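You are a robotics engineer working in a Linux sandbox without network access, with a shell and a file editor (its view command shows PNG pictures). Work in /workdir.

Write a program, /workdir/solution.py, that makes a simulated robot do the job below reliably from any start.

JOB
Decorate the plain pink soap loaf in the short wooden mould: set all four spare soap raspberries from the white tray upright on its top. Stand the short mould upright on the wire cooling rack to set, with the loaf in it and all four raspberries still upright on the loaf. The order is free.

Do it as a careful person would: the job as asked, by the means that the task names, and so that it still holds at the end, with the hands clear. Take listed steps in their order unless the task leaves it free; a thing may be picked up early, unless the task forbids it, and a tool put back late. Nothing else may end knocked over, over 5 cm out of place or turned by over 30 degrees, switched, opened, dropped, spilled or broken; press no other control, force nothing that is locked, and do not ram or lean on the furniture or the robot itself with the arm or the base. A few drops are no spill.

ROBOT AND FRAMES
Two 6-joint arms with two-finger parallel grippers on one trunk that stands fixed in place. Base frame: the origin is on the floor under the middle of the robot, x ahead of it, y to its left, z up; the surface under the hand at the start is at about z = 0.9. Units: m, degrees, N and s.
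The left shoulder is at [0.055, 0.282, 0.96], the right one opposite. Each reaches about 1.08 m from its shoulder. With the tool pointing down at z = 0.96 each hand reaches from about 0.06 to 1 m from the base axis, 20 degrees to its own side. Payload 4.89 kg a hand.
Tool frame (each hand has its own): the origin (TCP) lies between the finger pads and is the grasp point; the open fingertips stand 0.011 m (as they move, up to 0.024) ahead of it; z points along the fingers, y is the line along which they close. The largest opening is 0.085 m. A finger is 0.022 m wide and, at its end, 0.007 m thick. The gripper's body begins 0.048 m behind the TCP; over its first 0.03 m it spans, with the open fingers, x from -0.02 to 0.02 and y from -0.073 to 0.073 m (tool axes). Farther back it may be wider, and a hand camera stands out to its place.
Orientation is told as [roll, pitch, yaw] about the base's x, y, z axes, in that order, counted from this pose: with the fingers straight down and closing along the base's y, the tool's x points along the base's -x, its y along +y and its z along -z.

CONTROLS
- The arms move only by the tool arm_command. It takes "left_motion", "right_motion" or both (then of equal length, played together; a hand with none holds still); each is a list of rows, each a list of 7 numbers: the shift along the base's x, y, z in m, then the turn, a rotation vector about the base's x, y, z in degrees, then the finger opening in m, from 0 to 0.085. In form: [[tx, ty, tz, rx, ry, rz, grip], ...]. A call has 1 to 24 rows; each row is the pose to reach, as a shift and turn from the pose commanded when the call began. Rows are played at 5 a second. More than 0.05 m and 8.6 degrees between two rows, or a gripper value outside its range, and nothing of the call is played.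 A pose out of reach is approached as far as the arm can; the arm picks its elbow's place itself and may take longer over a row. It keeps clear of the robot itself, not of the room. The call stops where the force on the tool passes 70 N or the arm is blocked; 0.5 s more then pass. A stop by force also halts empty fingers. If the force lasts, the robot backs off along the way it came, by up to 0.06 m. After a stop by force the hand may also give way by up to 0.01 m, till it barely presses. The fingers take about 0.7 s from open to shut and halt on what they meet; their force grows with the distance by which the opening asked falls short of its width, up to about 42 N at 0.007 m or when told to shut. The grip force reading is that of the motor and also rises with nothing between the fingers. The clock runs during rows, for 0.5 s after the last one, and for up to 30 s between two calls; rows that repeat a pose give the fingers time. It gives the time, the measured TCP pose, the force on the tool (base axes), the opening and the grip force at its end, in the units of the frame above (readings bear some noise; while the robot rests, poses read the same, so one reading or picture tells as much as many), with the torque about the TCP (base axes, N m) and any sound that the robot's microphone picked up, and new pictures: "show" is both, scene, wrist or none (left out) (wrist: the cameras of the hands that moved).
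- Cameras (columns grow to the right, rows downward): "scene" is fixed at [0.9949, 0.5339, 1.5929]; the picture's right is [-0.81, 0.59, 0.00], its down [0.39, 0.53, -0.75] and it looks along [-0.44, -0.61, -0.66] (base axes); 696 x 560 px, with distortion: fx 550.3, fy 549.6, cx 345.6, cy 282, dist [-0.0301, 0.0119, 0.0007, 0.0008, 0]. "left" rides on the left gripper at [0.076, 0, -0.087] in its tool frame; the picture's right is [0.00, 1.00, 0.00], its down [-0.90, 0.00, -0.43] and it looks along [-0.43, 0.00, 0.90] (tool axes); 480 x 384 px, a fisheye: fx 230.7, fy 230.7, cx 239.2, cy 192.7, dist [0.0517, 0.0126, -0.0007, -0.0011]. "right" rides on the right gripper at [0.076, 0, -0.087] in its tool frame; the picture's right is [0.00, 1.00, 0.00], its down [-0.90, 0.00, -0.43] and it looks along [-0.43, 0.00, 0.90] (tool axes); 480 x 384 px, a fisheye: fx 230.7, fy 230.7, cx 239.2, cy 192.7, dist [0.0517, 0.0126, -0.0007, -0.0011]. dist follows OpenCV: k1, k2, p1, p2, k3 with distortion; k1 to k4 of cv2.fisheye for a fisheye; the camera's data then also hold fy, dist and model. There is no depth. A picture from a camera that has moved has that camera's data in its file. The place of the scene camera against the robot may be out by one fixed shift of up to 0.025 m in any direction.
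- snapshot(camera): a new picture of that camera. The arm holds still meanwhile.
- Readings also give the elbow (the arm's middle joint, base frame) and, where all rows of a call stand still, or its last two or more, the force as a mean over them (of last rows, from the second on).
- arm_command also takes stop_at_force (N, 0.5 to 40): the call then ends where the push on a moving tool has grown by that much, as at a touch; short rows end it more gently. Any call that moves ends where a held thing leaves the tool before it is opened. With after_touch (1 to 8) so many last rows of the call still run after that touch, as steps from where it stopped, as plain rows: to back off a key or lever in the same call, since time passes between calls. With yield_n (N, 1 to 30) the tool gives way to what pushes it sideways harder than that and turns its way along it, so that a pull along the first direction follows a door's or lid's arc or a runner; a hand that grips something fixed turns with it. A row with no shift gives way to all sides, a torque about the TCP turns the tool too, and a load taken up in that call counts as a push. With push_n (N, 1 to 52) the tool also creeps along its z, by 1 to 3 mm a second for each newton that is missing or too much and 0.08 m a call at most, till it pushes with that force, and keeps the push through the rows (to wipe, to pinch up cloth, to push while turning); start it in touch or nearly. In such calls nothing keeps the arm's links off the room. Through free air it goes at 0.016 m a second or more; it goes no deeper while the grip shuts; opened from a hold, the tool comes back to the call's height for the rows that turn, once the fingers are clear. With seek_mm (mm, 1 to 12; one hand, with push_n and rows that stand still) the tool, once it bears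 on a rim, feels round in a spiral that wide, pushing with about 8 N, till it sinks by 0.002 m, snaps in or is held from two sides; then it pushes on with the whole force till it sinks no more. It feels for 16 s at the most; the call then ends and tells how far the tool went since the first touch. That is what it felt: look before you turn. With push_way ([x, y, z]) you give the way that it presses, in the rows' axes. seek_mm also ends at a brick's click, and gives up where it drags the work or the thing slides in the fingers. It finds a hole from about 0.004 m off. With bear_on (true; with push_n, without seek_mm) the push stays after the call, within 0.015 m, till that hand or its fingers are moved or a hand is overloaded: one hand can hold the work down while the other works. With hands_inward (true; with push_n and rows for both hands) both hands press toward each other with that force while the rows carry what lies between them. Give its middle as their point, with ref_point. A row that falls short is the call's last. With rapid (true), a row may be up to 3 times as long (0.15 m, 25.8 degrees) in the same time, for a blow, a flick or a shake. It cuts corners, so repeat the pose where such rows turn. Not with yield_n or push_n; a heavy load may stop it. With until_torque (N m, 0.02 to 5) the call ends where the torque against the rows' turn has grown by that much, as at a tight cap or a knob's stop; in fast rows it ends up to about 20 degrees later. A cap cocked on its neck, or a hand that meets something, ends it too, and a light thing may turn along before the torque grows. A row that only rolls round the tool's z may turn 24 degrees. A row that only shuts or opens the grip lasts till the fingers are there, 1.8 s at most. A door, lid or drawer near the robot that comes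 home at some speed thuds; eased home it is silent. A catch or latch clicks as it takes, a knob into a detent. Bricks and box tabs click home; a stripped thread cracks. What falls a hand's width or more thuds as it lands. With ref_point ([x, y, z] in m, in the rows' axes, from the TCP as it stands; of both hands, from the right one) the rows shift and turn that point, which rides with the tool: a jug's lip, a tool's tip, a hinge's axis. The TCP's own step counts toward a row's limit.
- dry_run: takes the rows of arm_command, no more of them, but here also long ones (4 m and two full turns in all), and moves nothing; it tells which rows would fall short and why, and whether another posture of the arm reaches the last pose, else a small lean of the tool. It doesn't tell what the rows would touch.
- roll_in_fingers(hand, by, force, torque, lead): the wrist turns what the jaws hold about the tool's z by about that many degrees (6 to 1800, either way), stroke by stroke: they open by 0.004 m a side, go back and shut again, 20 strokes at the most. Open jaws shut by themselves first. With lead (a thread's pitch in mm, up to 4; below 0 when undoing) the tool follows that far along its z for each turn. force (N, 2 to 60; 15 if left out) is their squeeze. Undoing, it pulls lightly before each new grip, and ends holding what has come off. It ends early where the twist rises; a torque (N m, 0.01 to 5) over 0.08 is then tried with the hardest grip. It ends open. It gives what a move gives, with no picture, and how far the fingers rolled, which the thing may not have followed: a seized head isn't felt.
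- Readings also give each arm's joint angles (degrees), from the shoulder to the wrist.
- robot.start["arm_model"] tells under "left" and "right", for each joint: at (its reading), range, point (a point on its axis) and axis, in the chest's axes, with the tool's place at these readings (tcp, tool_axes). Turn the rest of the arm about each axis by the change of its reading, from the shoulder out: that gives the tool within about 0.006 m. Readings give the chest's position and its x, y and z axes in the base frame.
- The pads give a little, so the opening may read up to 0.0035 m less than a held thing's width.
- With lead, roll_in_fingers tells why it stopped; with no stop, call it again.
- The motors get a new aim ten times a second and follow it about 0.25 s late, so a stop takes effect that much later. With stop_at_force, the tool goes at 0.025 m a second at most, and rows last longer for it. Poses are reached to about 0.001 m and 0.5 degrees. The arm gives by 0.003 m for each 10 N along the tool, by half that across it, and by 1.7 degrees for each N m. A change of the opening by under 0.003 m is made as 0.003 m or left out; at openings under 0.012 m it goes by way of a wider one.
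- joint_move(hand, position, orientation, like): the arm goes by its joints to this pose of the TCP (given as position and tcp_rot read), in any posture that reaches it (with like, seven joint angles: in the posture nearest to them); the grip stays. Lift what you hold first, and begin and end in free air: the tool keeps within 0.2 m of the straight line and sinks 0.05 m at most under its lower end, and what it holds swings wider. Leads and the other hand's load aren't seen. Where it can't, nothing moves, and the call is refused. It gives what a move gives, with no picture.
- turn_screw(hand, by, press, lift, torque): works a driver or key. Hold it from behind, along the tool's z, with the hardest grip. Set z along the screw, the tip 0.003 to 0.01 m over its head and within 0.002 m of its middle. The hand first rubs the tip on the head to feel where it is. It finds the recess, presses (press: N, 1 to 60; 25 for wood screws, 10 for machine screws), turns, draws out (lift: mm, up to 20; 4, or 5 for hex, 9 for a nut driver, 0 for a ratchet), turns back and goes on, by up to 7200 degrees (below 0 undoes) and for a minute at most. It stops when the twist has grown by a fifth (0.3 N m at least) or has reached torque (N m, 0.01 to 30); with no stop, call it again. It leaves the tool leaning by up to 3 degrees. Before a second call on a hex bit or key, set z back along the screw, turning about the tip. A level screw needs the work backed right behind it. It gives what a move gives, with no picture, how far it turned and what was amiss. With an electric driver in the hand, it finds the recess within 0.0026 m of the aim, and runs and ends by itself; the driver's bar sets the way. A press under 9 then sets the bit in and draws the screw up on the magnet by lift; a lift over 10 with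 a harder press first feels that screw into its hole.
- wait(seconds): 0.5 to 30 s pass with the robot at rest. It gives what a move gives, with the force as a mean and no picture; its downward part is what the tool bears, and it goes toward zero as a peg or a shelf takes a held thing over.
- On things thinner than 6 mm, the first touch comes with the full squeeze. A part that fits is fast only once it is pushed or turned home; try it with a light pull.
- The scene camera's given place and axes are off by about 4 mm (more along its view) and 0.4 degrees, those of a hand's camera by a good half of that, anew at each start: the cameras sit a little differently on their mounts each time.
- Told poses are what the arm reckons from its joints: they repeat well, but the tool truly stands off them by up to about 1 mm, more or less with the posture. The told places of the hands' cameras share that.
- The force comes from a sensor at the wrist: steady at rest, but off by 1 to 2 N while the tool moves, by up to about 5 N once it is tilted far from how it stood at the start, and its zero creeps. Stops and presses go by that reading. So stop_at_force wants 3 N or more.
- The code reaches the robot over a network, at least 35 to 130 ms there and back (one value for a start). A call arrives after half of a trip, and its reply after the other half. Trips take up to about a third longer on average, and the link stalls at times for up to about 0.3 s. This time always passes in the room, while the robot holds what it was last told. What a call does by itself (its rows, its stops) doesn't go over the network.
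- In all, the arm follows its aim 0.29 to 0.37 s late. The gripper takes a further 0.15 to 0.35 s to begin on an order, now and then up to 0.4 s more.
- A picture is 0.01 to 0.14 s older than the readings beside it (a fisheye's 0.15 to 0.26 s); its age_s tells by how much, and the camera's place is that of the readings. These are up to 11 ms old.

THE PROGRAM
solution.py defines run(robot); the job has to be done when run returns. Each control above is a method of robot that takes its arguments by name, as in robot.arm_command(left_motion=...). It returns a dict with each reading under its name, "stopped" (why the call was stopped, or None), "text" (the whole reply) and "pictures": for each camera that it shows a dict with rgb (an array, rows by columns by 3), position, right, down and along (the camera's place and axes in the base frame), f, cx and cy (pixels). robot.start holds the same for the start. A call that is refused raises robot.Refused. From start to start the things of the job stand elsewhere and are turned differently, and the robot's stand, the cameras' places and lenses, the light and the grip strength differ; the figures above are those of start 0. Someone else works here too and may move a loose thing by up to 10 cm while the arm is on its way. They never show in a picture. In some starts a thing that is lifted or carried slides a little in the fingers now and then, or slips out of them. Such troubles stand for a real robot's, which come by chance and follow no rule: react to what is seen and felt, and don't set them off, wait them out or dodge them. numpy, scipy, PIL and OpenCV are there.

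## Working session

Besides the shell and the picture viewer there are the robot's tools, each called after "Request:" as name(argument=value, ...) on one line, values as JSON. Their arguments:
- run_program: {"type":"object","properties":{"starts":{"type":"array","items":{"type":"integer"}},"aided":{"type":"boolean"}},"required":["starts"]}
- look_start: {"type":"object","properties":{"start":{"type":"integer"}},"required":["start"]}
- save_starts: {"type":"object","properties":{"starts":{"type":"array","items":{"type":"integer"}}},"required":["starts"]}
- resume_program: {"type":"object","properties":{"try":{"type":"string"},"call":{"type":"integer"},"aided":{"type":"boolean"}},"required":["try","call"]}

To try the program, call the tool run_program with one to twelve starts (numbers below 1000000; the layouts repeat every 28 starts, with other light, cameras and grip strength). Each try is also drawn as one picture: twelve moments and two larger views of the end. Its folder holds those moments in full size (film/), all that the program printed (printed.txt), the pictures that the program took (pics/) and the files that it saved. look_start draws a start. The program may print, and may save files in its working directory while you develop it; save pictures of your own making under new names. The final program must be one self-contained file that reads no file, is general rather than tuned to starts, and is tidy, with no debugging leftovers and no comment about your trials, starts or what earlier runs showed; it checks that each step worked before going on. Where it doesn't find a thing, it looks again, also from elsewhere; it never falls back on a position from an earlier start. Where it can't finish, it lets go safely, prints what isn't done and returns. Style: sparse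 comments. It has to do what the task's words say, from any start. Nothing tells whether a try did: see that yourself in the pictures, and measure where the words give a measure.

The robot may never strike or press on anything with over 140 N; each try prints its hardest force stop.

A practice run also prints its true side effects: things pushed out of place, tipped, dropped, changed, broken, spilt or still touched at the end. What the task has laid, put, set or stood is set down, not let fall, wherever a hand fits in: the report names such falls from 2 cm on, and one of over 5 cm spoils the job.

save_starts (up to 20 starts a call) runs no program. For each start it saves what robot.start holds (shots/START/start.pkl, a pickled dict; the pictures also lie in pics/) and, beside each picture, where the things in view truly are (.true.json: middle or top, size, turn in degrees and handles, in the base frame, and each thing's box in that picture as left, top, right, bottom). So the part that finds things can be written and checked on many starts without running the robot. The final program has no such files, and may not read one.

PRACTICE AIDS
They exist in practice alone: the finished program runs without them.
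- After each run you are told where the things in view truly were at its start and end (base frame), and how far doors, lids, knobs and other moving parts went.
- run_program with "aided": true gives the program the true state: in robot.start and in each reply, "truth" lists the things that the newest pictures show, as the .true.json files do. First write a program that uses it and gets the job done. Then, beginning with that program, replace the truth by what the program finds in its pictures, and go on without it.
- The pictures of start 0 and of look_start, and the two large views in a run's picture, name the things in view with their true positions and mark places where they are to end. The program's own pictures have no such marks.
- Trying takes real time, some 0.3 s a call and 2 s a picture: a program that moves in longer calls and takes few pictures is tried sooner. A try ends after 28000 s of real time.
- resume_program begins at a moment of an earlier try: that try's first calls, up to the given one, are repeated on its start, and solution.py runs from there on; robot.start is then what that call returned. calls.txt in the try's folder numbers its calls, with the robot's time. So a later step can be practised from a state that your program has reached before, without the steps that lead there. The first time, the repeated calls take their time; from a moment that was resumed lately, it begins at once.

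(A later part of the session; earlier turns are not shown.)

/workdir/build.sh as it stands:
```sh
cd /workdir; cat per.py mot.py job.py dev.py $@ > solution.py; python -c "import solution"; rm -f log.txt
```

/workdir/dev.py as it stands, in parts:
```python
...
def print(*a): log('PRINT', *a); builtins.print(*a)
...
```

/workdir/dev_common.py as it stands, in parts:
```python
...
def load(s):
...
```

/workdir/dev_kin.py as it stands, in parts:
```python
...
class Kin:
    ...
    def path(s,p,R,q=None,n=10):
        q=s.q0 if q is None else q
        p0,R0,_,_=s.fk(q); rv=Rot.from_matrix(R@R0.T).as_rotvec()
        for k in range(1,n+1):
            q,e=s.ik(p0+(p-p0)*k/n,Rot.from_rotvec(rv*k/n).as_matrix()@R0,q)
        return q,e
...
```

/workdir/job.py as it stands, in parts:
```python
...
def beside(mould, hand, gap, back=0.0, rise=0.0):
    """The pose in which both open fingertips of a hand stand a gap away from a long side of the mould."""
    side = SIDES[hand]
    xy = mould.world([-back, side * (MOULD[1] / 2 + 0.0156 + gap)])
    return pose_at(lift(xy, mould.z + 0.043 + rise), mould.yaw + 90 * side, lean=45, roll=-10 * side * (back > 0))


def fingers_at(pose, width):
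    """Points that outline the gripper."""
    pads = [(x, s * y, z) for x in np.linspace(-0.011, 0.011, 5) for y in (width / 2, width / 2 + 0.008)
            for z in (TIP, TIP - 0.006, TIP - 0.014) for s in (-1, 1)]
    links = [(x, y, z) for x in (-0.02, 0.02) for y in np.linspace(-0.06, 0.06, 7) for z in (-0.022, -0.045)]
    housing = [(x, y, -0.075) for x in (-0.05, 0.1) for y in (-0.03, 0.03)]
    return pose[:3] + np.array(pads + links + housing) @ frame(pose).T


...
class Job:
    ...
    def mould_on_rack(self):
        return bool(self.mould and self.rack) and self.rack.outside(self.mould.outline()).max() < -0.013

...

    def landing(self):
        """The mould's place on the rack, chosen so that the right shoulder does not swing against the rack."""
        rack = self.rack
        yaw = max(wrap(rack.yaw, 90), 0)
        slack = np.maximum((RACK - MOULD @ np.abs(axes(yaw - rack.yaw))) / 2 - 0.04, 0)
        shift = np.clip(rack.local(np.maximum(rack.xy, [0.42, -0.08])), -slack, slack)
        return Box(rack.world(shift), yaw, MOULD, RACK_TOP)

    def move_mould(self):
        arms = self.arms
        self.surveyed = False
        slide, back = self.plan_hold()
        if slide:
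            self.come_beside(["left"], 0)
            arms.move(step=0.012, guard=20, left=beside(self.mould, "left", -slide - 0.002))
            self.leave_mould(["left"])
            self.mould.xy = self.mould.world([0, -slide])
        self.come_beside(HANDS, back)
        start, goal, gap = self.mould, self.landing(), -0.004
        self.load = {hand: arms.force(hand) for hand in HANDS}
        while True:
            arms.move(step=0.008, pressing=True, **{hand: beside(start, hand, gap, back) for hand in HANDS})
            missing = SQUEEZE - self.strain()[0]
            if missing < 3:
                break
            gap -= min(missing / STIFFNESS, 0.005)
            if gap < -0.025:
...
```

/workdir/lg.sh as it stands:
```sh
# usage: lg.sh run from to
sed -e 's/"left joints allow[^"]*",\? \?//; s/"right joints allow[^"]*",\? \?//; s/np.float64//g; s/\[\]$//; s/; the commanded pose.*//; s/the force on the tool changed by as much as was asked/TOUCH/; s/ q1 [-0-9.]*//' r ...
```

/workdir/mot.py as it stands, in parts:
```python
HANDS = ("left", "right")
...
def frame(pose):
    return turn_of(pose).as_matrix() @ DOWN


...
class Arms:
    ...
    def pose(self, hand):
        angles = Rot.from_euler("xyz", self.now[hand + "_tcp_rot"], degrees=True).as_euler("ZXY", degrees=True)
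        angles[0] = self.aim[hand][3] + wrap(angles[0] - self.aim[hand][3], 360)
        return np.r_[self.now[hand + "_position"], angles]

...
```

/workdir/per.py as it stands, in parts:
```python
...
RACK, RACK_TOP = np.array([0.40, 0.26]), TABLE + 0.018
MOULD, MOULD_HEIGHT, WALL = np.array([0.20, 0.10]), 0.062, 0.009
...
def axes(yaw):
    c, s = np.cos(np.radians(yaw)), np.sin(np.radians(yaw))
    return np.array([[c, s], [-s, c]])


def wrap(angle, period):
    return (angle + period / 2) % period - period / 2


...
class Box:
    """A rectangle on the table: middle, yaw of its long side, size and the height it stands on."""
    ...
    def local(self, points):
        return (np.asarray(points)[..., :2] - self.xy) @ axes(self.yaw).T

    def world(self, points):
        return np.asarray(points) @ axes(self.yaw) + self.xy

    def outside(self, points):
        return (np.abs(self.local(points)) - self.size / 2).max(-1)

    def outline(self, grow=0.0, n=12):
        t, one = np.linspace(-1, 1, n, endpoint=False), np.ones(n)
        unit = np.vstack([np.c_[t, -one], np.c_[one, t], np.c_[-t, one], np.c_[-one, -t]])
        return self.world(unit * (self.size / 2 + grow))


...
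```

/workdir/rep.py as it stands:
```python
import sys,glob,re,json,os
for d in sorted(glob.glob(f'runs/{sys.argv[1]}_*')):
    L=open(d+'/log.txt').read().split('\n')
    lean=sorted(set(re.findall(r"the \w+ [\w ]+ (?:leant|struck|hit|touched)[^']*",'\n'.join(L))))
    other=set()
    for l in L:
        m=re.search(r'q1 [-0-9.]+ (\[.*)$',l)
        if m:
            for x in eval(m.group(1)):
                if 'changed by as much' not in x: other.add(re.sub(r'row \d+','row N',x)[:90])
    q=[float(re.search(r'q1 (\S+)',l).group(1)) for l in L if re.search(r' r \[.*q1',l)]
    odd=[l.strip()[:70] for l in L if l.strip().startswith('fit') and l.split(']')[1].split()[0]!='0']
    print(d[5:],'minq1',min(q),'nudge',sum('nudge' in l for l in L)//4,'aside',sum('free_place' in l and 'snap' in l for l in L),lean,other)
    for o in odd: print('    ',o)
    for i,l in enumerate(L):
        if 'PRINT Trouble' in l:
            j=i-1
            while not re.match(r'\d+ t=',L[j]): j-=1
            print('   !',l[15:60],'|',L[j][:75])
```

View /workdir/pics/m.jpg

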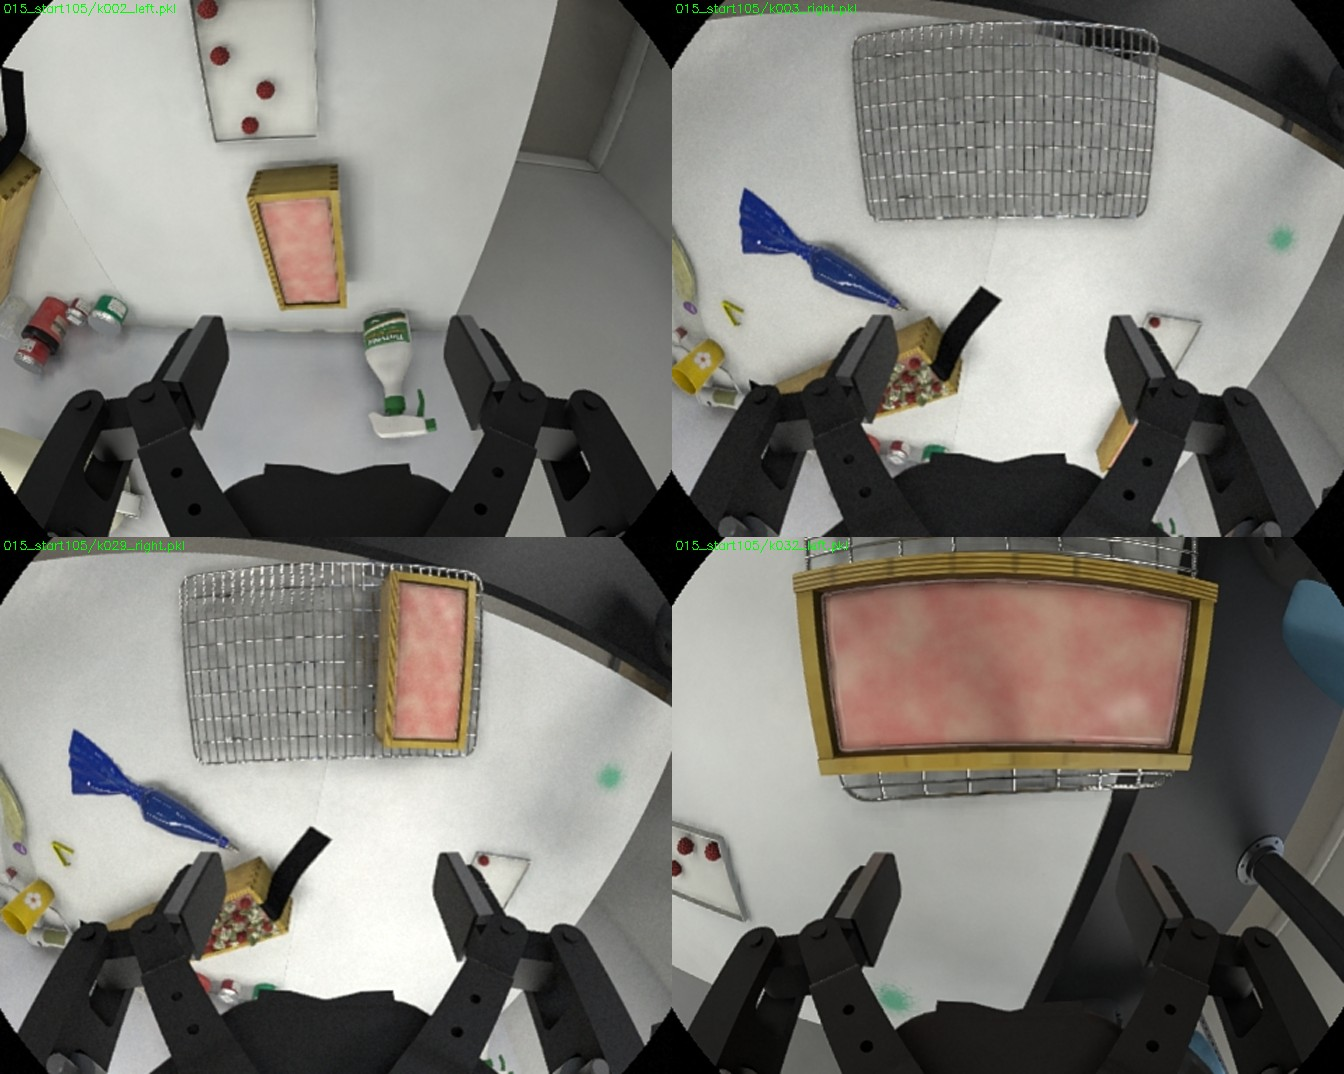

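```bash
cd /workdir && cat > t17.py <<'EOF'
from dev_kin import *
exec(open('per.py').read()+open('mot.py').read()+open('job.py').read())
st,T=load(0)
print(st['arm_model']['right'])
K={h:Kin(st['arm_model'][h]) for h in HANDS}
def q1(box,hand='right',back=0.012,gap=-0.004,rise=0):
    q=K[hand].q0
    for b in (Box((0.6,0.1),4,MOULD,0.94),box):
        p=beside(b,hand,gap,back,rise); q,e=K[hand].path(p[:3],frame(p),q)
    return np.degrees(q).round().astype(int),e
if __name__=='__main__':
  for s in range(28):
    st,T=load(s); r=T.get('cooling rack',T.get('drying rack'))[0]
    c=r.get('centre',r.get('top')); yaw=r.get('turn',r.get('turn_deg',r.get('yaw')))
    if s==0: print(r)
    J=Job.__new__(Job); J.rack=Box(c,yaw,RACK,RACK_TOP); L=J.landing()
    mid=Box(c,max(wrap(yaw,90),0),MOULD,RACK_TOP)
    feet=J.rack.world(np.array([(a*0.16,b*0.095) for a in(-1,1) for b in(-1,1)]))
    print(s,np.round(c[:2],3),yaw,'land',L.xy.round(3),round(L.yaw),'q1',q1(L)[0][0],'mid q1',q1(mid)[0][0],'minfoot',feet[feet[:,0].argmin()].round(3),'mincorner %.3f'%J.rack.outline()[:,0].min())
EOF
python t17.py
```

```text
{'at': [21.33, -0.75, 0.0, 80.68, 79.94, 89.98, 21.38], 'range': [[-170.0, 170.0], [-95.0, 112.0], [0.0, 0.0], [2.0, 164.0], [-66.0, 273.0], [-170.0, 170.0], [-175.0, 175.0]], 'point': [[0.06, -0.42, 0.0], [0.0098, -0.2914, 0.0], [0.0098, -0.2914, 0.0], [0.0523, -0.4155, 0.425], [0.4118, -0.2751, 0.4935], [0.3656, -0.1568, 0.4935], [0.4588, -0.1204, 0.3935]], 'axis': [[0.0, 0.0, 1.0], [-0.3637, 0.9315, 0.0], [0.0, 0.0, 0.0], [-0.3637, 0.9315, 0.0], [0.3637, -0.9315, 0.0], [-0.9315, -0.3637, -0.0002], [0.0, 0.0004, -1.0]], 'slides': [False, False, False, False, False, False, False], 'tcp': [0.4588, -0.1204, 0.2515], 'tool_axes': [[-1.0, 0.0009, 0.0], [0.0009, 1.0, 0.0004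], [0.0, 0.0004, -1.0]]}
{'name': 'cooling rack', 'centre': [0.353, -0.288, 0.909], 'size': [0.4, 0.26, 0.018], 'yaw': -97.0, 'tilt': 0, 'foot_top_z': [0.9, 0.918], 'box': [20, -19, 273, 168]}
0 [ 0.353 -0.288] -97.0 land [ 0.365 -0.191] 0 q1 -31 mid q1 -52 minfoot [ 0.239 -0.435] mincorner 0.200
1 [ 0.439 -0.075] 178.0 land [ 0.439 -0.075] 0 q1 -4 mid q1 -4 minfoot [ 0.276 -0.164] mincorner 0.235
2 [ 0.4   -0.052] -90.0 land [ 0.4   -0.052] 0 q1 0 mid q1 0 minfoot [0.305 0.108] mincorner 0.270
3 [ 0.421 -0.101] 92.0 land [ 0.42 -0.08] 2 q1 -5 mid q1 -9 minfoot [0.32  0.056] mincorner 0.284
4 [ 0.448 -0.052] 1.0 land [ 0.448 -0.052] 1 q1 0 mid q1 0 minfoot [0.286 0.04 ] mincorner 0.246
5 [ 0.451 -0.159] -180.0 land [ 0.451 -0.119] 0 q1 -11 mid q1 -18 minfoot [ 0.291 -0.064] mincorner 0.251
6 [ 0.407 -0.1  ] -90.0 land [ 0.407 -0.08 ] 0 q1 -5 mid q1 -9 minfoot [0.312 0.06 ] mincorner 0.277
7 [ 0.375 -0.255] 91.0 land [ 0.373 -0.145] 1 q1 -20 mid q1 -42 minfoot [ 0.277 -0.097] mincorner 0.242
8 [ 0.415 -0.092] -92.0 land [ 0.415 -0.08 ] 0 q1 -5 mid q1 -7 minfoot [ 0.314 -0.249] mincorner 0.278
9 [ 0.395 -0.101] -95.0 land [ 0.397 -0.078] 0 q1 -5 mid q1 -10 minfoot [ 0.286 -0.252] mincorner 0.248
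10 [ 0.438 -0.15 ] -90.0 land [ 0.438 -0.08 ] 0 q1 -5 mid q1 -17 minfoot [0.343 0.01 ] mincorner 0.308
11 [ 0.397 -0.181] -73.0 land [ 0.371 -0.095] 17 q1 -8 mid q1 -21 minfoot [ 0.259 -0.056] mincorner 0.214
12 [ 0.384 -0.074] 86.0 land [ 0.384 -0.071] 0 q1 -4 mid q1 -4 minfoot [ 0.278 -0.227] mincorner 0.240
13 [ 0.35  -0.076] -88.0 land [ 0.35  -0.078] 2 q1 -6 mid q1 -5 minfoot [0.249 0.081] mincorner 0.213
14 [ 0.398 -0.15 ] -90.0 land [ 0.398 -0.08 ] 0 q1 -5 mid q1 -19 minfoot [0.303 0.01 ] mincorner 0.268
15 [ 0.359 -0.231] -92.0 land [ 0.363 -0.125] 0 q1 -16 mid q1 -41 minfoot [ 0.258 -0.388] mincorner 0.222
16 [ 0.357 -0.204] -101.0 land [ 0.375 -0.114] 0 q1 -13 mid q1 -35 minfoot [ 0.233 -0.343] mincorner 0.191
17 [ 0.348 -0.15 ] -90.0 land [ 0.348 -0.08 ] 0 q1 -6 mid q1 -24 minfoot [0.253 0.01 ] mincorner 0.218
18 [ 0.464 -0.122] -75.0 land [ 0.454 -0.083] 15 q1 -5 mid q1 -10 minfoot [0.331 0.008] mincorner 0.287
19 [ 0.45 -0.15] -90.0 land [ 0.45 -0.08] 0 q1 -4 mid q1 -16 minfoot [0.355 0.01 ] mincorner 0.320
20 [ 0.45  -0.119] -90.0 land [ 0.45 -0.08] 0 q1 -4 mid q1 -11 minfoot [0.355 0.041] mincorner 0.320
21 [ 0.362 -0.271] -77.0 land [ 0.337 -0.164] 13 q1 -24 mid q1 -40 minfoot [ 0.233 -0.136] mincorner 0.190
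22 [ 0.4   -0.144] -90.0 land [ 0.4  -0.08] 0 q1 -5 mid q1 -18 minfoot [0.305 0.016] mincorner 0.270
23 [ 0.45  -0.115] -90.0 land [ 0.45 -0.08] 0 q1 -4 mid q1 -10 minfoot [0.355 0.045] mincorner 0.320
24 [ 0.42  -0.213] -95.0 land [ 0.429 -0.112] 0 q1 -11 mid q1 -29 minfoot [ 0.311 -0.364] mincorner 0.273
25 [ 0.346 -0.15 ] -90.0 land [ 0.346 -0.08 ] 0 q1 -6 mid q1 -24 minfoot [0.251 0.01 ] mincorner 0.216
26 [ 0.45  -0.109] -90.0 land [ 0.45 -0.08] 0 q1 -4 mid q1 -9 minfoot [0.355 0.051] mincorner 0.320
27 [ 0.382 -0.121] 0.0 land [ 0.42  -0.081] 0 q1 -5 mid q1 -14 minfoot [ 0.222 -0.216] mincorner 0.182
```

```bash
cd /workdir && cat > t18.py <<'EOF'
import t17
from t17 import *
for name,c,ry in (('21',(0.362,-0.271),-77),('0',(0.353,-0.288),-97),('7',(0.375,-0.255),-89),('15',(0.359,-0.231),-92),('16',(0.357,-0.204),-101)):
    rack=Box(c,ry+90,RACK[::-1],RACK_TOP)
    print(name)
    for dy in (0,10,20,30):
        row=[]
        for u in (0,0.03,0.06,0.1):
            b=Box(rack.world([0.012,u]),max(rack.yaw,0)+dy,MOULD,RACK_TOP)
            qr,e=q1(b,'right',gap=0.021); ql,el=q1(b,'left',gap=0.021)
            row.append(f"u{u}: r {qr[0]} l {ql[0]},{ql[2]} {e+el:.3f}")
        print('  yaw',round(b.yaw),' | '.join(row))
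EOF
python t18.py; grep -l "leant\|struck" runs/*/log.txt runs/*/printed.txt runs/*/calls.txt 2>/dev/null | head -20
```

```text
{'at': [21.33, -0.75, 0.0, 80.68, 79.94, 89.98, 21.38], 'range': [[-170.0, 170.0], [-95.0, 112.0], [0.0, 0.0], [2.0, 164.0], [-66.0, 273.0], [-170.0, 170.0], [-175.0, 175.0]], 'point': [[0.06, -0.42, 0.0], [0.0098, -0.2914, 0.0], [0.0098, -0.2914, 0.0], [0.0523, -0.4155, 0.425], [0.4118, -0.2751, 0.4935], [0.3656, -0.1568, 0.4935], [0.4588, -0.1204, 0.3935]], 'axis': [[0.0, 0.0, 1.0], [-0.3637, 0.9315, 0.0], [0.0, 0.0, 0.0], [-0.3637, 0.9315, 0.0], [0.3637, -0.9315, 0.0], [-0.9315, -0.3637, -0.0002], [0.0, 0.0004, -1.0]], 'slides': [False, False, False, False, False, False, False], 'tcp': [0.4588, -0.1204, 0.2515], 'tool_axes': [[-1.0, 0.0009, 0.0], [0.0009, 1.0, 0.0004], [0.0, 0.0004, -1.0]]}
21
  yaw 13 u0: r -41 l 49,119 0.000 | u0.03: r -37 l 47,123 0.000 | u0.06: r -34 l 45,128 0.000 | u0.1: r -28 l 41,134 0.000
  yaw 23 u0: r -35 l 54,118 0.000 | u0.03: r -32 l 52,123 0.000 | u0.06: r -28 l 51,128 0.000 | u0.1: r -23 l 48,134 0.000
  yaw 33 u0: r -30 l 59,116 0.000 | u0.03: r -27 l 58,120 0.000 | u0.06: r -23 l 57,125 0.000 | u0.1: r -18 l 55,132 0.000
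  yaw 43 u0: r -25 l 64,112 0.055 | u0.03: r -22 l 63,117 0.052 | u0.06: r -18 l 62,122 0.048 | u0.1: r -14 l 61,128 0.043
0
  yaw 0 u0: r -53 l 45,115 0.000 | u0.03: r -48 l 42,119 0.000 | u0.06: r -43 l 39,123 0.000 | u0.1: r -35 l 35,127 0.000
  yaw 10 u0: r -46 l 50,116 0.000 | u0.03: r -42 l 47,120 0.000 | u0.06: r -37 l 44,124 0.000 | u0.1: r -30 l 39,129 0.000
  yaw 20 u0: r -40 l 55,116 0.000 | u0.03: r -36 l 52,120 0.000 | u0.06: r -32 l 49,124 0.000 | u0.1: r -26 l 45,130 0.000
  yaw 30 u0: r -35 l 60,113 0.000 | u0.03: r -31 l 58,118 0.000 | u0.06: r -27 l 55,122 0.000 | u0.1: r -21 l 52,128 0.000
7
  yaw 1 u0: r -44 l 41,118 0.000 | u0.03: r -39 l 38,122 0.000 | u0.06: r -34 l 35,126 0.000 | u0.1: r -26 l 30,131 0.000
  yaw 11 u0: r -39 l 45,120 0.000 | u0.03: r -34 l 43,124 0.000 | u0.06: r -30 l 40,128 0.000 | u0.1: r -23 l 35,134 0.000
  yaw 21 u0: r -33 l 51,119 0.000 | u0.03: r -29 l 48,124 0.000 | u0.06: r -25 l 45,128 0.000 | u0.1: r -19 l 41,134 0.000
  yaw 31 u0: r -28 l 56,118 0.000 | u0.03: r -25 l 54,122 0.000 | u0.06: r -21 l 52,127 0.000 | u0.1: r -15 l 48,133 0.000
15
  yaw 0 u0: r -43 l 39,123 0.000 | u0.03: r -38 l 36,126 0.000 | u0.06: r -32 l 33,130 0.000 | u0.1: r -23 l 28,135 0.000
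  yaw 10 u0: r -37 l 44,124 0.000 | u0.03: r -33 l 41,128 0.000 | u0.06: r -27 l 38,132 0.000 | u0.1: r -20 l 33,137 0.000
  yaw 20 u0: r -32 l 50,124 0.000 | u0.03: r -28 l 47,128 0.000 | u0.06: r -23 l 44,133 0.000 | u0.1: r -17 l 39,138 0.000
  yaw 30 u0: r -27 l 56,122 0.000 | u0.03: r -23 l 53,127 0.000 | u0.06: r -19 l 50,131 0.000 | u0.1: r -13 l 46,137 0.000
16
  yaw 0 u0: r -39 l 37,126 0.000 | u0.03: r -32 l 33,129 0.000 | u0.06: r -26 l 29,132 0.000 | u0.1: r -17 l 23,136 0.000
  yaw 10 u0: r -34 l 42,128 0.000 | u0.03: r -28 l 38,131 0.000 | u0.06: r -22 l 34,135 0.000 | u0.1: r -15 l 28,139 0.000
  yaw 20 u0: r -29 l 48,128 0.000 | u0.03: r -24 l 44,132 0.000 | u0.06: r -19 l 40,135 0.000 | u0.1: r -12 l 34,140 0.000
  yaw 30 u0: r -24 l 54,126 0.000 | u0.03: r -19 l 51,130 0.000 | u0.06: r -15 l 47,134 0.000 | u0.1: r -9 l 42,139 0.000
runs/010_start0/log.txt
runs/011_start0/log.txt
```

```bash
cd /workdir && for d in 010_start0 011_start0; do echo $d; grep " r \[" runs/$d/log.txt | grep -n "move_mould\|set_mould\|leave" | sed -e 's/"right joints allow[^"]*",\? \?//' | cut -c1-250 | tail -12; done; grep -h "mould" runs/010_start21/log.txt | grep " r \[" | cut -c1-140 | tail -6; cat runs/010_start21/printed.txt | tail -5
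```

```text
010_start0
26:52 t=94.8 move<come_beside<move_mould r [0.3609, -0.3665, 0.9611] [14.0, 44.2, -88.9] F [2.2, -0.9, 0.4] w 0.0853 
27:54 t=97.1 move<move_mould<step r [0.3664, -0.336, 0.9609] [13.8, 43.9, -89.5] F [0.3, -13.4, -2.5] w 0.0856 
28:55 t=98.3 move<move_mould<step r [0.3672, -0.3355, 0.9615] [13.8, 43.6, -89.5] F [-2.0, -29.6, -3.0] w 0.0856 
29:56 t=100.4 move_mould<step<_run_code r [0.3672, -0.3351, 0.9884] [13.7, 43.6, -89.6] F [-0.8, -29.0, -3.5] w 0.0856 
30:57 t=102.1 move_mould<step<_run_code r [0.3581, -0.3351, 0.989] [13.7, 43.6, -89.6] F [-0.9, -28.4, -3.5] w 0.0856 
31:58 t=105.0 move_mould<step<_run_code r [0.365, -0.363, 0.9885] [13.6, 43.4, -80.6] F [2.4, -26.9, -4.1] w 0.0856 
32:59 t=107.0 move_mould<step<_run_code r [0.3647, -0.3633, 0.9694] [13.7, 43.4, -80.6] F [2.3, -26.9, -3.5] w 0.0856 
33:60 t=108.1 move<set_mould_down<move_mould r [0.3647, -0.3634, 0.9655] [13.7, 43.5, -80.6] F [2.6, -27.2, -3.6] w 0.0856 
34:61 t=109.2 move<set_mould_down<move_mould r [0.365, -0.3634, 0.9633] [14.2, 43.4, -80.3] F [3.9, -28.1, -3.5] w 0.0856 
35:62 t=110.3 move<set_mould_down<move_mould r [0.3653, -0.3637, 0.9613] [14.2, 43.5, -80.3] F [1.3, -29.3, 1.7] w 0.0856 
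36:63 t=112.0 move<leave_mould<set_mould_down r [0.3644, -0.3897, 0.9586] [13.8, 44.1, -80.5] F [1.9, 1.2, -0.1] w 0.0853 
37:64 t=114.0 move<leave_mould<set_mould_down r [0.3639, -0.39, 1.0691] [13.8, 44.1, -80.5] F [2.3, -0.1, -0.7] w 0.0853 
011_start0
106:169 t=301.6 move_mould<step<_run_code r [0.3606, -0.4009, 0.969] [13.9, 43.4, -78.4] F [3.0, -26.0, -3.5] w 0.0856 q1 -53.8 ["left joints allow a turn about the tool's z of: [320.0, -30.0]", 'hardest press of base, trunk or arm so far: 55 N']
107:170 t=302.7 move<set_mould_down<move_mould r [0.3609, -0.4009, 0.9661] [13.9, 43.4, -78.5] F [2.8, -27.3, -3.5] w 0.0856 q1 -53.8 ["left joints allow a turn about the tool's z of: [320.0, -30.0]", 'hardest press of base, trunk or arm so far: 55 N
108:171 t=303.8 move<set_mould_down<move_mould r [0.3604, -0.4008, 0.963] [13.8, 43.4, -78.5] F [3.3, -27.6, -3.1] w 0.0856 q1 -53.9 ["left joints allow a turn about the tool's z of: [320.0, -30.0]", 'hardest press of base, trunk or arm so far: 55 N'
109:172 t=304.9 move<set_mould_down<move_mould r [0.3608, -0.4008, 0.9599] [13.8, 43.4, -78.4] F [1.5, -26.2, -3.3] w 0.0856 q1 -53.7 ["left joints allow a turn about the tool's z of: [320.0, -30.0]", 'hardest press of base, trunk or arm so far: 55 N
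110:173 t=306.0 move<set_mould_down<move_mould r [0.361, -0.4008, 0.9567] [13.8, 43.4, -78.4] F [1.7, -24.5, -3.6] w 0.0856 q1 -53.7 ["left joints allow a turn about the tool's z of: [320.0, -30.0]", 'hardest press of base, trunk or arm so far: 55 N'
111:174 t=307.2 move<set_mould_down<move_mould r [0.3606, -0.4008, 0.9547] [13.8, 43.4, -78.5] F [3.1, -26.5, -3.9] w 0.0856 q1 -53.8 ["left joints allow a turn about the tool's z of: [320.0, -30.0]", 'hardest press of base, trunk or arm so far: 55 N
112:175 t=308.3 move<set_mould_down<move_mould r [0.3611, -0.4008, 0.9506] [13.8, 43.4, -78.4] F [1.9, -25.0, -3.2] w 0.0856 q1 -53.7 ["left joints allow a turn about the tool's z of: [320.0, -30.0]", 'hardest press of base, trunk or arm so far: 55 N
113:176 t=309.4 move<set_mould_down<move_mould r [0.3605, -0.4007, 0.9483] [13.8, 43.4, -78.4] F [2.5, -25.4, -3.3] w 0.0856 q1 -53.7 ["left joints allow a turn about the tool's z of: [320.0, -30.0]", 'hardest press of base, trunk or arm so far: 55 N
114:177 t=310.5 move<set_mould_down<move_mould r [0.3608, -0.4012, 0.9453] [14.0, 43.4, -78.4] F [2.6, -27.7, -3.2] w 0.0856 q1 -53.8 ["left joints allow a turn about the tool's z of: [320.0, -30.0]", 'hardest press of base, trunk or arm so far: 55 N
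115:178 t=311.6 move<set_mould_down<move_mould r [0.3611, -0.4015, 0.943] [14.1, 43.4, -78.5] F [4.1, -26.2, -1.0] w 0.0856 q1 -54.0 ["left joints allow a turn about the tool's z of: [320.0, -30.0]", 'hardest press of base, trunk or arm so far: 55 N'
116:179 t=313.6 move<leave_mould<set_mould_down r [0.3619, -0.4271, 0.9427] [14.0, 43.3, -78.8] F [1.7, 0.4, 0.3] w 0.0853 q1 -56.8 ["left joints allow a turn about the tool's z of: [320.0, -30.0]", 'hardest press of base, trunk or arm so far: 55 N']
117:180 t=315.5 move<leave_mould<set_mould_down r [0.362, -0.4269, 1.0528] [14.0, 43.2, -78.8] F [2.2, 0.7, -0.5] w 0.0853 q1 -56.8 ["left joints allow a turn about the tool's z of: [320.0, -30.0]", 'hardest press of base, trunk or arm so far: 55 N']
20 t=41.4 move_mould<step<_run_code r [0.3634, -0.3409, 0.9892] [14.2, 43.5, -65.5] F [9.5, -37.0, -1.1] w 0.0861 
21 t=43.3 move_mould<step<_run_code r [0.3636, -0.3406, 0.9692] [14.1, 43.5, -65.7] F [9.1, -35.8, -1.2] w 0.0861 
22 t=44.4 move<set_mould_down<move_mould r [0.3636, -0.3411, 0.9666] [14.1, 43.5, -65.6] F [8.4, -36.0, -0.9] w 0.0861 
23 t=45.5 move<set_mould_down<move_mould r [0.3638, -0.3412, 0.9636] [14.5, 43.5, -65.5] F [11.2, -36.6, -1.0] w 0.0864 
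24 t=46.6 move<set_mould_down<move_mould r [0.3633, -0.3411, 0.9622] [14.6, 43.6, -65.4] F [11.1, -36.3, 4.7] w 0.0864 
25 t=47.9 move<leave_mould<set_mould_down r [0.3684, -0.362, 0.9586] [14.1, 44.3, -65.9] F [2.6, -3.7, 2.0] w 0.0853 ['stopped in row 4 (rig
Trouble: a move stopped: stopped in row 4 (right hand): the held thing left the tool; the commanded pose is now the measured one
solution.py:326: RuntimeWarning: invalid value encountered in sqrt
  reach = (along * (heights - BERRY_MIDDLE) + np.sqrt(1 - along ** 2) * radii).max(1)
Trouble: the raspberry has moved
Done: the mould stands on the rack with four raspberries upright on the loaf.
```

```bash
cd /workdir && for d in 010_start0 011_start0; do echo $d; n=$(grep -n "leant\|struck" runs/$d/log.txt | head -1 | cut -d: -f1); sed -n "$((n-8)),$((n+3))p" runs/$d/log.txt | grep " r \[" | sed -e 's/"[a-z]* joints allow[^"]*",\? \?//g' | cut -c1-330; done; python - <<'EOF'
import json,glob
f=sorted(glob.glob('/workdir/runs/010_start21/truth_*.json'))[-1]
T=json.load(open(f))
T=T['things'] if isinstance(T,dict) and 'things' in T else T
for t in T:
    if 'mould' in t['name'] or 'rack' in t['name']: print(t)
EOF
```

```text
010_start0
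29 t=46.8 move_mould<step<_run_code r [0.9036, 0.0622, 0.9851] [13.1, 43.4, -77.0] F [1.6, -23.6, -5.2] w 0.0856 
30 t=52.3 move_mould<step<_run_code r [0.614, 0.0624, 0.9866] [13.2, 43.3, -77.1] F [3.4, -30.7, -5.2] w 0.0856 
31 t=56.1 move_mould<step<_run_code r [0.4857, 0.0624, 0.987] [13.1, 43.3, -77.2] F [3.0, -34.2, -4.9] w 0.0856 
32 t=61.6 move_mould<step<_run_code r [0.3874, -0.204, 0.9894] [13.9, 43.4, -83.2] F [1.6, -38.2, -2.7] w 0.0856 
33 t=65.8 move_mould<step<_run_code r [0.336, -0.3496, 0.991] [14.1, 42.9, -86.7] F [1.8, -34.1, -3.0] w 0.086 ['the right upper arm leant on something, up to 7 N']
34 t=67.7 move_mould<step<_run_code r [0.3351, -0.3492, 0.9709] [14.1, 43.2, -86.7] F [-0.6, -32.6, 0.3] w 0.0863 ['the right upper arm leant on something, up to 12 N']
011_start0
37 t=76.0 move<travel<survey r [0.4268, -0.2948, 1.2505] [0.1, 0.7, -7.8] F [-0.6, 0.4, 0.1] w 0.0853 q1 -1.5 []
38 t=77.3 move<travel<survey r [0.4274, -0.2956, 1.2524] [-0.2, 0.2, -6.6] F [0.0, 0.3, -0.1] w 0.0853 q1 -1.4 []
41 t=82.8 move<travel<survey r [0.2763, -0.4363, 1.2531] [0.0, -0.4, -93.5] F [0.0, -0.5, -0.4] w 0.0853 q1 -42.1 ['the right upper arm leant on something, up to 6 N']
{'name': 'short soap mould', 'centre': [0.36, -0.276, 0.949], 'size': [0.2, 0.1, 0.062], 'yaw': 14.0, 'tilt': 0, 'foot_top_z': [0.918, 0.98]}
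{'name': 'drying rack', 'top': [0.362, -0.271, 0.918], 'size': [0.38, 0.24], 'yaw': -77.0}
{'name': 'cooling rack', 'centre': [0.362, -0.271, 0.909], 'size': [0.4, 0.26, 0.018], 'yaw': -77.0, 'tilt': 0, 'foot_top_z': [0.9, 0.918]}
```

```bash
cd /workdir && python - <<'EOF'
def sub(fn, pairs):
    s = open(fn).read()
    for a, b in pairs:
        assert s.count(a) == 1, (fn, a, s.count(a))
        s = s.replace(a, b)
    open(fn, 'w').write(s)
s=open('job.py').read()
i=s.index('    def landing(self):'); j=s.index('    def move_mould(self):')
s=s[:i]+'''    def landing(self, back):
        """The mould's place: near the rack's middle, away from the table's edge, and clear of the right shoulder."""
        rack, plans = self.rack, []
        wish = rack.local([max(rack.xy[0], 0.42), rack.xy[1]])
        for turn, aside in itertools.product((0, 5, 10), np.arange(0, 0.13, 0.01)):
            yaw = max(wrap(rack.yaw, 90), 0) + turn
            slack = np.maximum((RACK - MOULD @ np.abs(axes(yaw - rack.yaw))) / 2 - [0.04, 0.022], 0)
            shift = np.clip(wish + axes(rack.yaw) @ [0, aside], -slack, slack)
            mould = Box(rack.world(shift), yaw, MOULD, RACK_TOP)
            clash = max(0.003 - rack.outside(shoulder_corner(beside(mould, "right", 0.03, back))), 0)
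            plans.append((np.abs(shift - wish).sum() + 0.0025 * turn + 20 * clash, mould))
        return min(plans, key=lambda plan: plan[0])[1]

'''+s[j:]
open('job.py','w').write(s)
sub('job.py',[('self.landing(), -0.004','self.landing(back), -0.004'),
('''def fingers_at(pose, width):''','''def shoulder_corner(pose):
    """The outer corner of the right shoulder's housing, which swings at the rack's height, for a pose of that hand."""
    axis, tool_length, wrist_offset, corner = np.array([0.06, -0.42]), 0.242, 0.134, [0.046, 0.21]
    x, y = pose[:2] - tool_length * frame(pose)[:2, 2] - axis
    swing = np.arctan2(y, x) - np.arcsin(min(wrist_offset / np.hypot(x, y), 1))
    return axis + corner @ axes(np.degrees(swing))


def fingers_at(pose, width):'''),
('.max() < -0.013','.max() < -0.012')])
EOF
cat > t19.py <<'EOF'
from t17 import *
for s in range(28):
    st,T=load(s); r=T.get('cooling rack',T.get('drying rack'))[0]
    c=r.get('centre',r.get('top')); yaw=r['yaw']
    J=Job.__new__(Job); J.rack=Box(c,yaw,RACK,RACK_TOP); L=J.landing(0.012)
    print(s,np.round(c[:2],3),yaw,'land',(L.xy-J.rack.xy).round(3),round(L.yaw),'q1',q1(L,gap=0.021)[0][0],'margin %.3f'%J.rack.outside(L.outline()).max(),'clear %.3f'%J.rack.outside(shoulder_corner(beside(L,'right',0.021,0.012))))
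EOF
python t19.py | tail -28; awk 'length>120{print FILENAME": "FNR": "length}' job.py
```

```text
0 [ 0.353 -0.288] -97.0 land [0.01  0.082] 10 q1 -34 margin -0.020 clear 0.008
1 [ 0.439 -0.075] 178.0 land [0. 0.] 0 q1 -8 margin -0.077 clear 0.099
2 [ 0.4   -0.052] -90.0 land [0.008 0.   ] 0 q1 -5 margin -0.022 clear 0.148
3 [ 0.421 -0.101] 92.0 land [0. 0.] 2 q1 -13 margin -0.030 clear 0.142
4 [ 0.448 -0.052] 1.0 land [0. 0.] 1 q1 -4 margin -0.080 clear 0.130
5 [ 0.451 -0.159] -180.0 land [0. 0.] 0 q1 -22 margin -0.080 clear 0.070
6 [ 0.407 -0.1  ] -90.0 land [0.008 0.   ] 0 q1 -14 margin -0.022 clear 0.123
7 [ 0.375 -0.255] 91.0 land [ 0.008 -0.001] 1 q1 -45 margin -0.022 clear 0.005
8 [ 0.415 -0.092] -92.0 land [0.005 0.   ] 0 q1 -12 margin -0.023 clear 0.132
9 [ 0.395 -0.101] -95.0 land [0.004 0.002] 0 q1 -14 margin -0.022 clear 0.097
10 [ 0.438 -0.15 ] -90.0 land [0. 0.] 0 q1 -21 margin -0.030 clear 0.129
11 [ 0.397 -0.181] -73.0 land [ 0.01  -0.004] 17 q1 -24 margin -0.022 clear 0.090
12 [ 0.384 -0.074] 86.0 land [0.005 0.002] 0 q1 -9 margin -0.022 clear 0.105
13 [ 0.35  -0.076] -88.0 land [ 0.008 -0.002] 2 q1 -11 margin -0.022 clear 0.078
14 [ 0.398 -0.15 ] -90.0 land [0.008 0.   ] 0 q1 -24 margin -0.022 clear 0.081
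15 [ 0.359 -0.231] -92.0 land [0.004 0.032] 5 q1 -36 margin -0.022 clear 0.007
16 [ 0.357 -0.204] -101.0 land [0.01 0.05] 0 q1 -28 margin -0.022 clear 0.013
17 [ 0.348 -0.15 ] -90.0 land [0.008 0.   ] 0 q1 -29 margin -0.022 clear 0.016
18 [ 0.464 -0.122] -75.0 land [0. 0.] 15 q1 -13 margin -0.030 clear 0.198
19 [ 0.45 -0.15] -90.0 land [0. 0.] 0 q1 -21 margin -0.030 clear 0.143
20 [ 0.45  -0.119] -90.0 land [0. 0.] 0 q1 -15 margin -0.030 clear 0.160
21 [ 0.362 -0.271] -77.0 land [ 0.004 -0.013] 23 q1 -38 margin -0.022 clear 0.006
22 [ 0.4   -0.144] -90.0 land [0.008 0.   ] 0 q1 -22 margin -0.022 clear 0.087
23 [ 0.45  -0.115] -90.0 land [0. 0.] 0 q1 -15 margin -0.030 clear 0.162
24 [ 0.42  -0.213] -95.0 land [0. 0.] 0 q1 -34 margin -0.026 clear 0.070
25 [ 0.346 -0.15 ] -90.0 land [0.008 0.   ] 0 q1 -29 margin -0.022 clear 0.013
26 [ 0.45  -0.109] -90.0 land [0. 0.] 0 q1 -14 margin -0.030 clear 0.166
27 [ 0.382 -0.121] 0.0 land [0.038 0.   ] 0 q1 -17 margin -0.062 clear 0.016
```

```bash
cd /workdir && sed -i 's/clash = max(0.003 - /clash = max(0.007 - /' job.py && python t19.py | grep "^\(0\|7\|15\|16\|17\|21\|25\|27\) " && sh build.sh; python rep.py 015 | grep -v "^     fit" | cut -c1-200
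```

```text
0 [ 0.353 -0.288] -97.0 land [0.01  0.082] 10 q1 -34 margin -0.020 clear 0.008
7 [ 0.375 -0.255] 91.0 land [ 0.004 -0.001] 6 q1 -42 margin -0.022 clear 0.010
15 [ 0.359 -0.231] -92.0 land [0.008 0.052] 0 q1 -34 margin -0.022 clear 0.012
16 [ 0.357 -0.204] -101.0 land [0.01 0.05] 0 q1 -28 margin -0.022 clear 0.013
17 [ 0.348 -0.15 ] -90.0 land [0.008 0.   ] 0 q1 -29 margin -0.022 clear 0.016
21 [ 0.362 -0.271] -77.0 land [-0.001  0.006] 23 q1 -36 margin -0.022 clear 0.009
25 [ 0.346 -0.15 ] -90.0 land [0.008 0.   ] 0 q1 -29 margin -0.022 clear 0.013
27 [ 0.382 -0.121] 0.0 land [0.038 0.   ] 0 q1 -17 margin -0.062 clear 0.016
015_start100 minq1 -20.3 nudge 0 aside 0 [] set()
015_start101 minq1 -17.8 nudge 0 aside 0 [] set()
015_start102 minq1 -17.9 nudge 0 aside 0 [] set()
015_start103 minq1 -17.7 nudge 0 aside 0 [] set()
   ! the raspberry has moved | 117 t=229.2 move<travel<hover l [0.6203, 0.1399, 0.9662] [0.0, 0.1, 29.7] F
015_start104 minq1 -17.9 nudge 0 aside 0 [] set()
015_start105 minq1 -29.0 nudge 1 aside 0 [] set()
015_start106 minq1 -17.8 nudge 0 aside 0 [] set()
015_start107 minq1 -17.6 nudge 0 aside 0 [] set()
   ! the raspberry has moved | 96 t=184.8 move<travel<hover l [0.7425, 0.1119, 0.9665] [0.1, 0.0, 0.1] F [
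015_start108 minq1 -17.7 nudge 0 aside 2 [] {'stopped in row N (left hand): the held thing left the tool; the commanded pose is now the '}
   ! a move stopped: stopped in row 11 (left hand) | 56 t=101.5 move<carry<place l [0.508, 0.015, 0.9698] [0.0, -0.4, 16.0] F [0
015_start109 minq1 -17.6 nudge 0 aside 0 [] set()
015_start110 minq1 -17.9 nudge 1 aside 0 [] {'stopped in row N (left hand): the held thing left the tool; the commanded pose is now the '}
   ! a move stopped: stopped in row 5 (left hand): | 126 t=240.1 move<pick<step l [0.7344, 0.1773, 0.9589] [0.1, -0.1, 89.8] F [
015_start111 minq1 -18.0 nudge 0 aside 0 [] {'stopped in row N (left hand): the held thing left the tool; the commanded pose is now the '}
   ! a move stopped: stopped in row 6 (left hand): | 81 t=155.6 move<carry<place l [0.6125, 0.0496, 0.9695] [0.2, 0.2, 0.3] F [0
```

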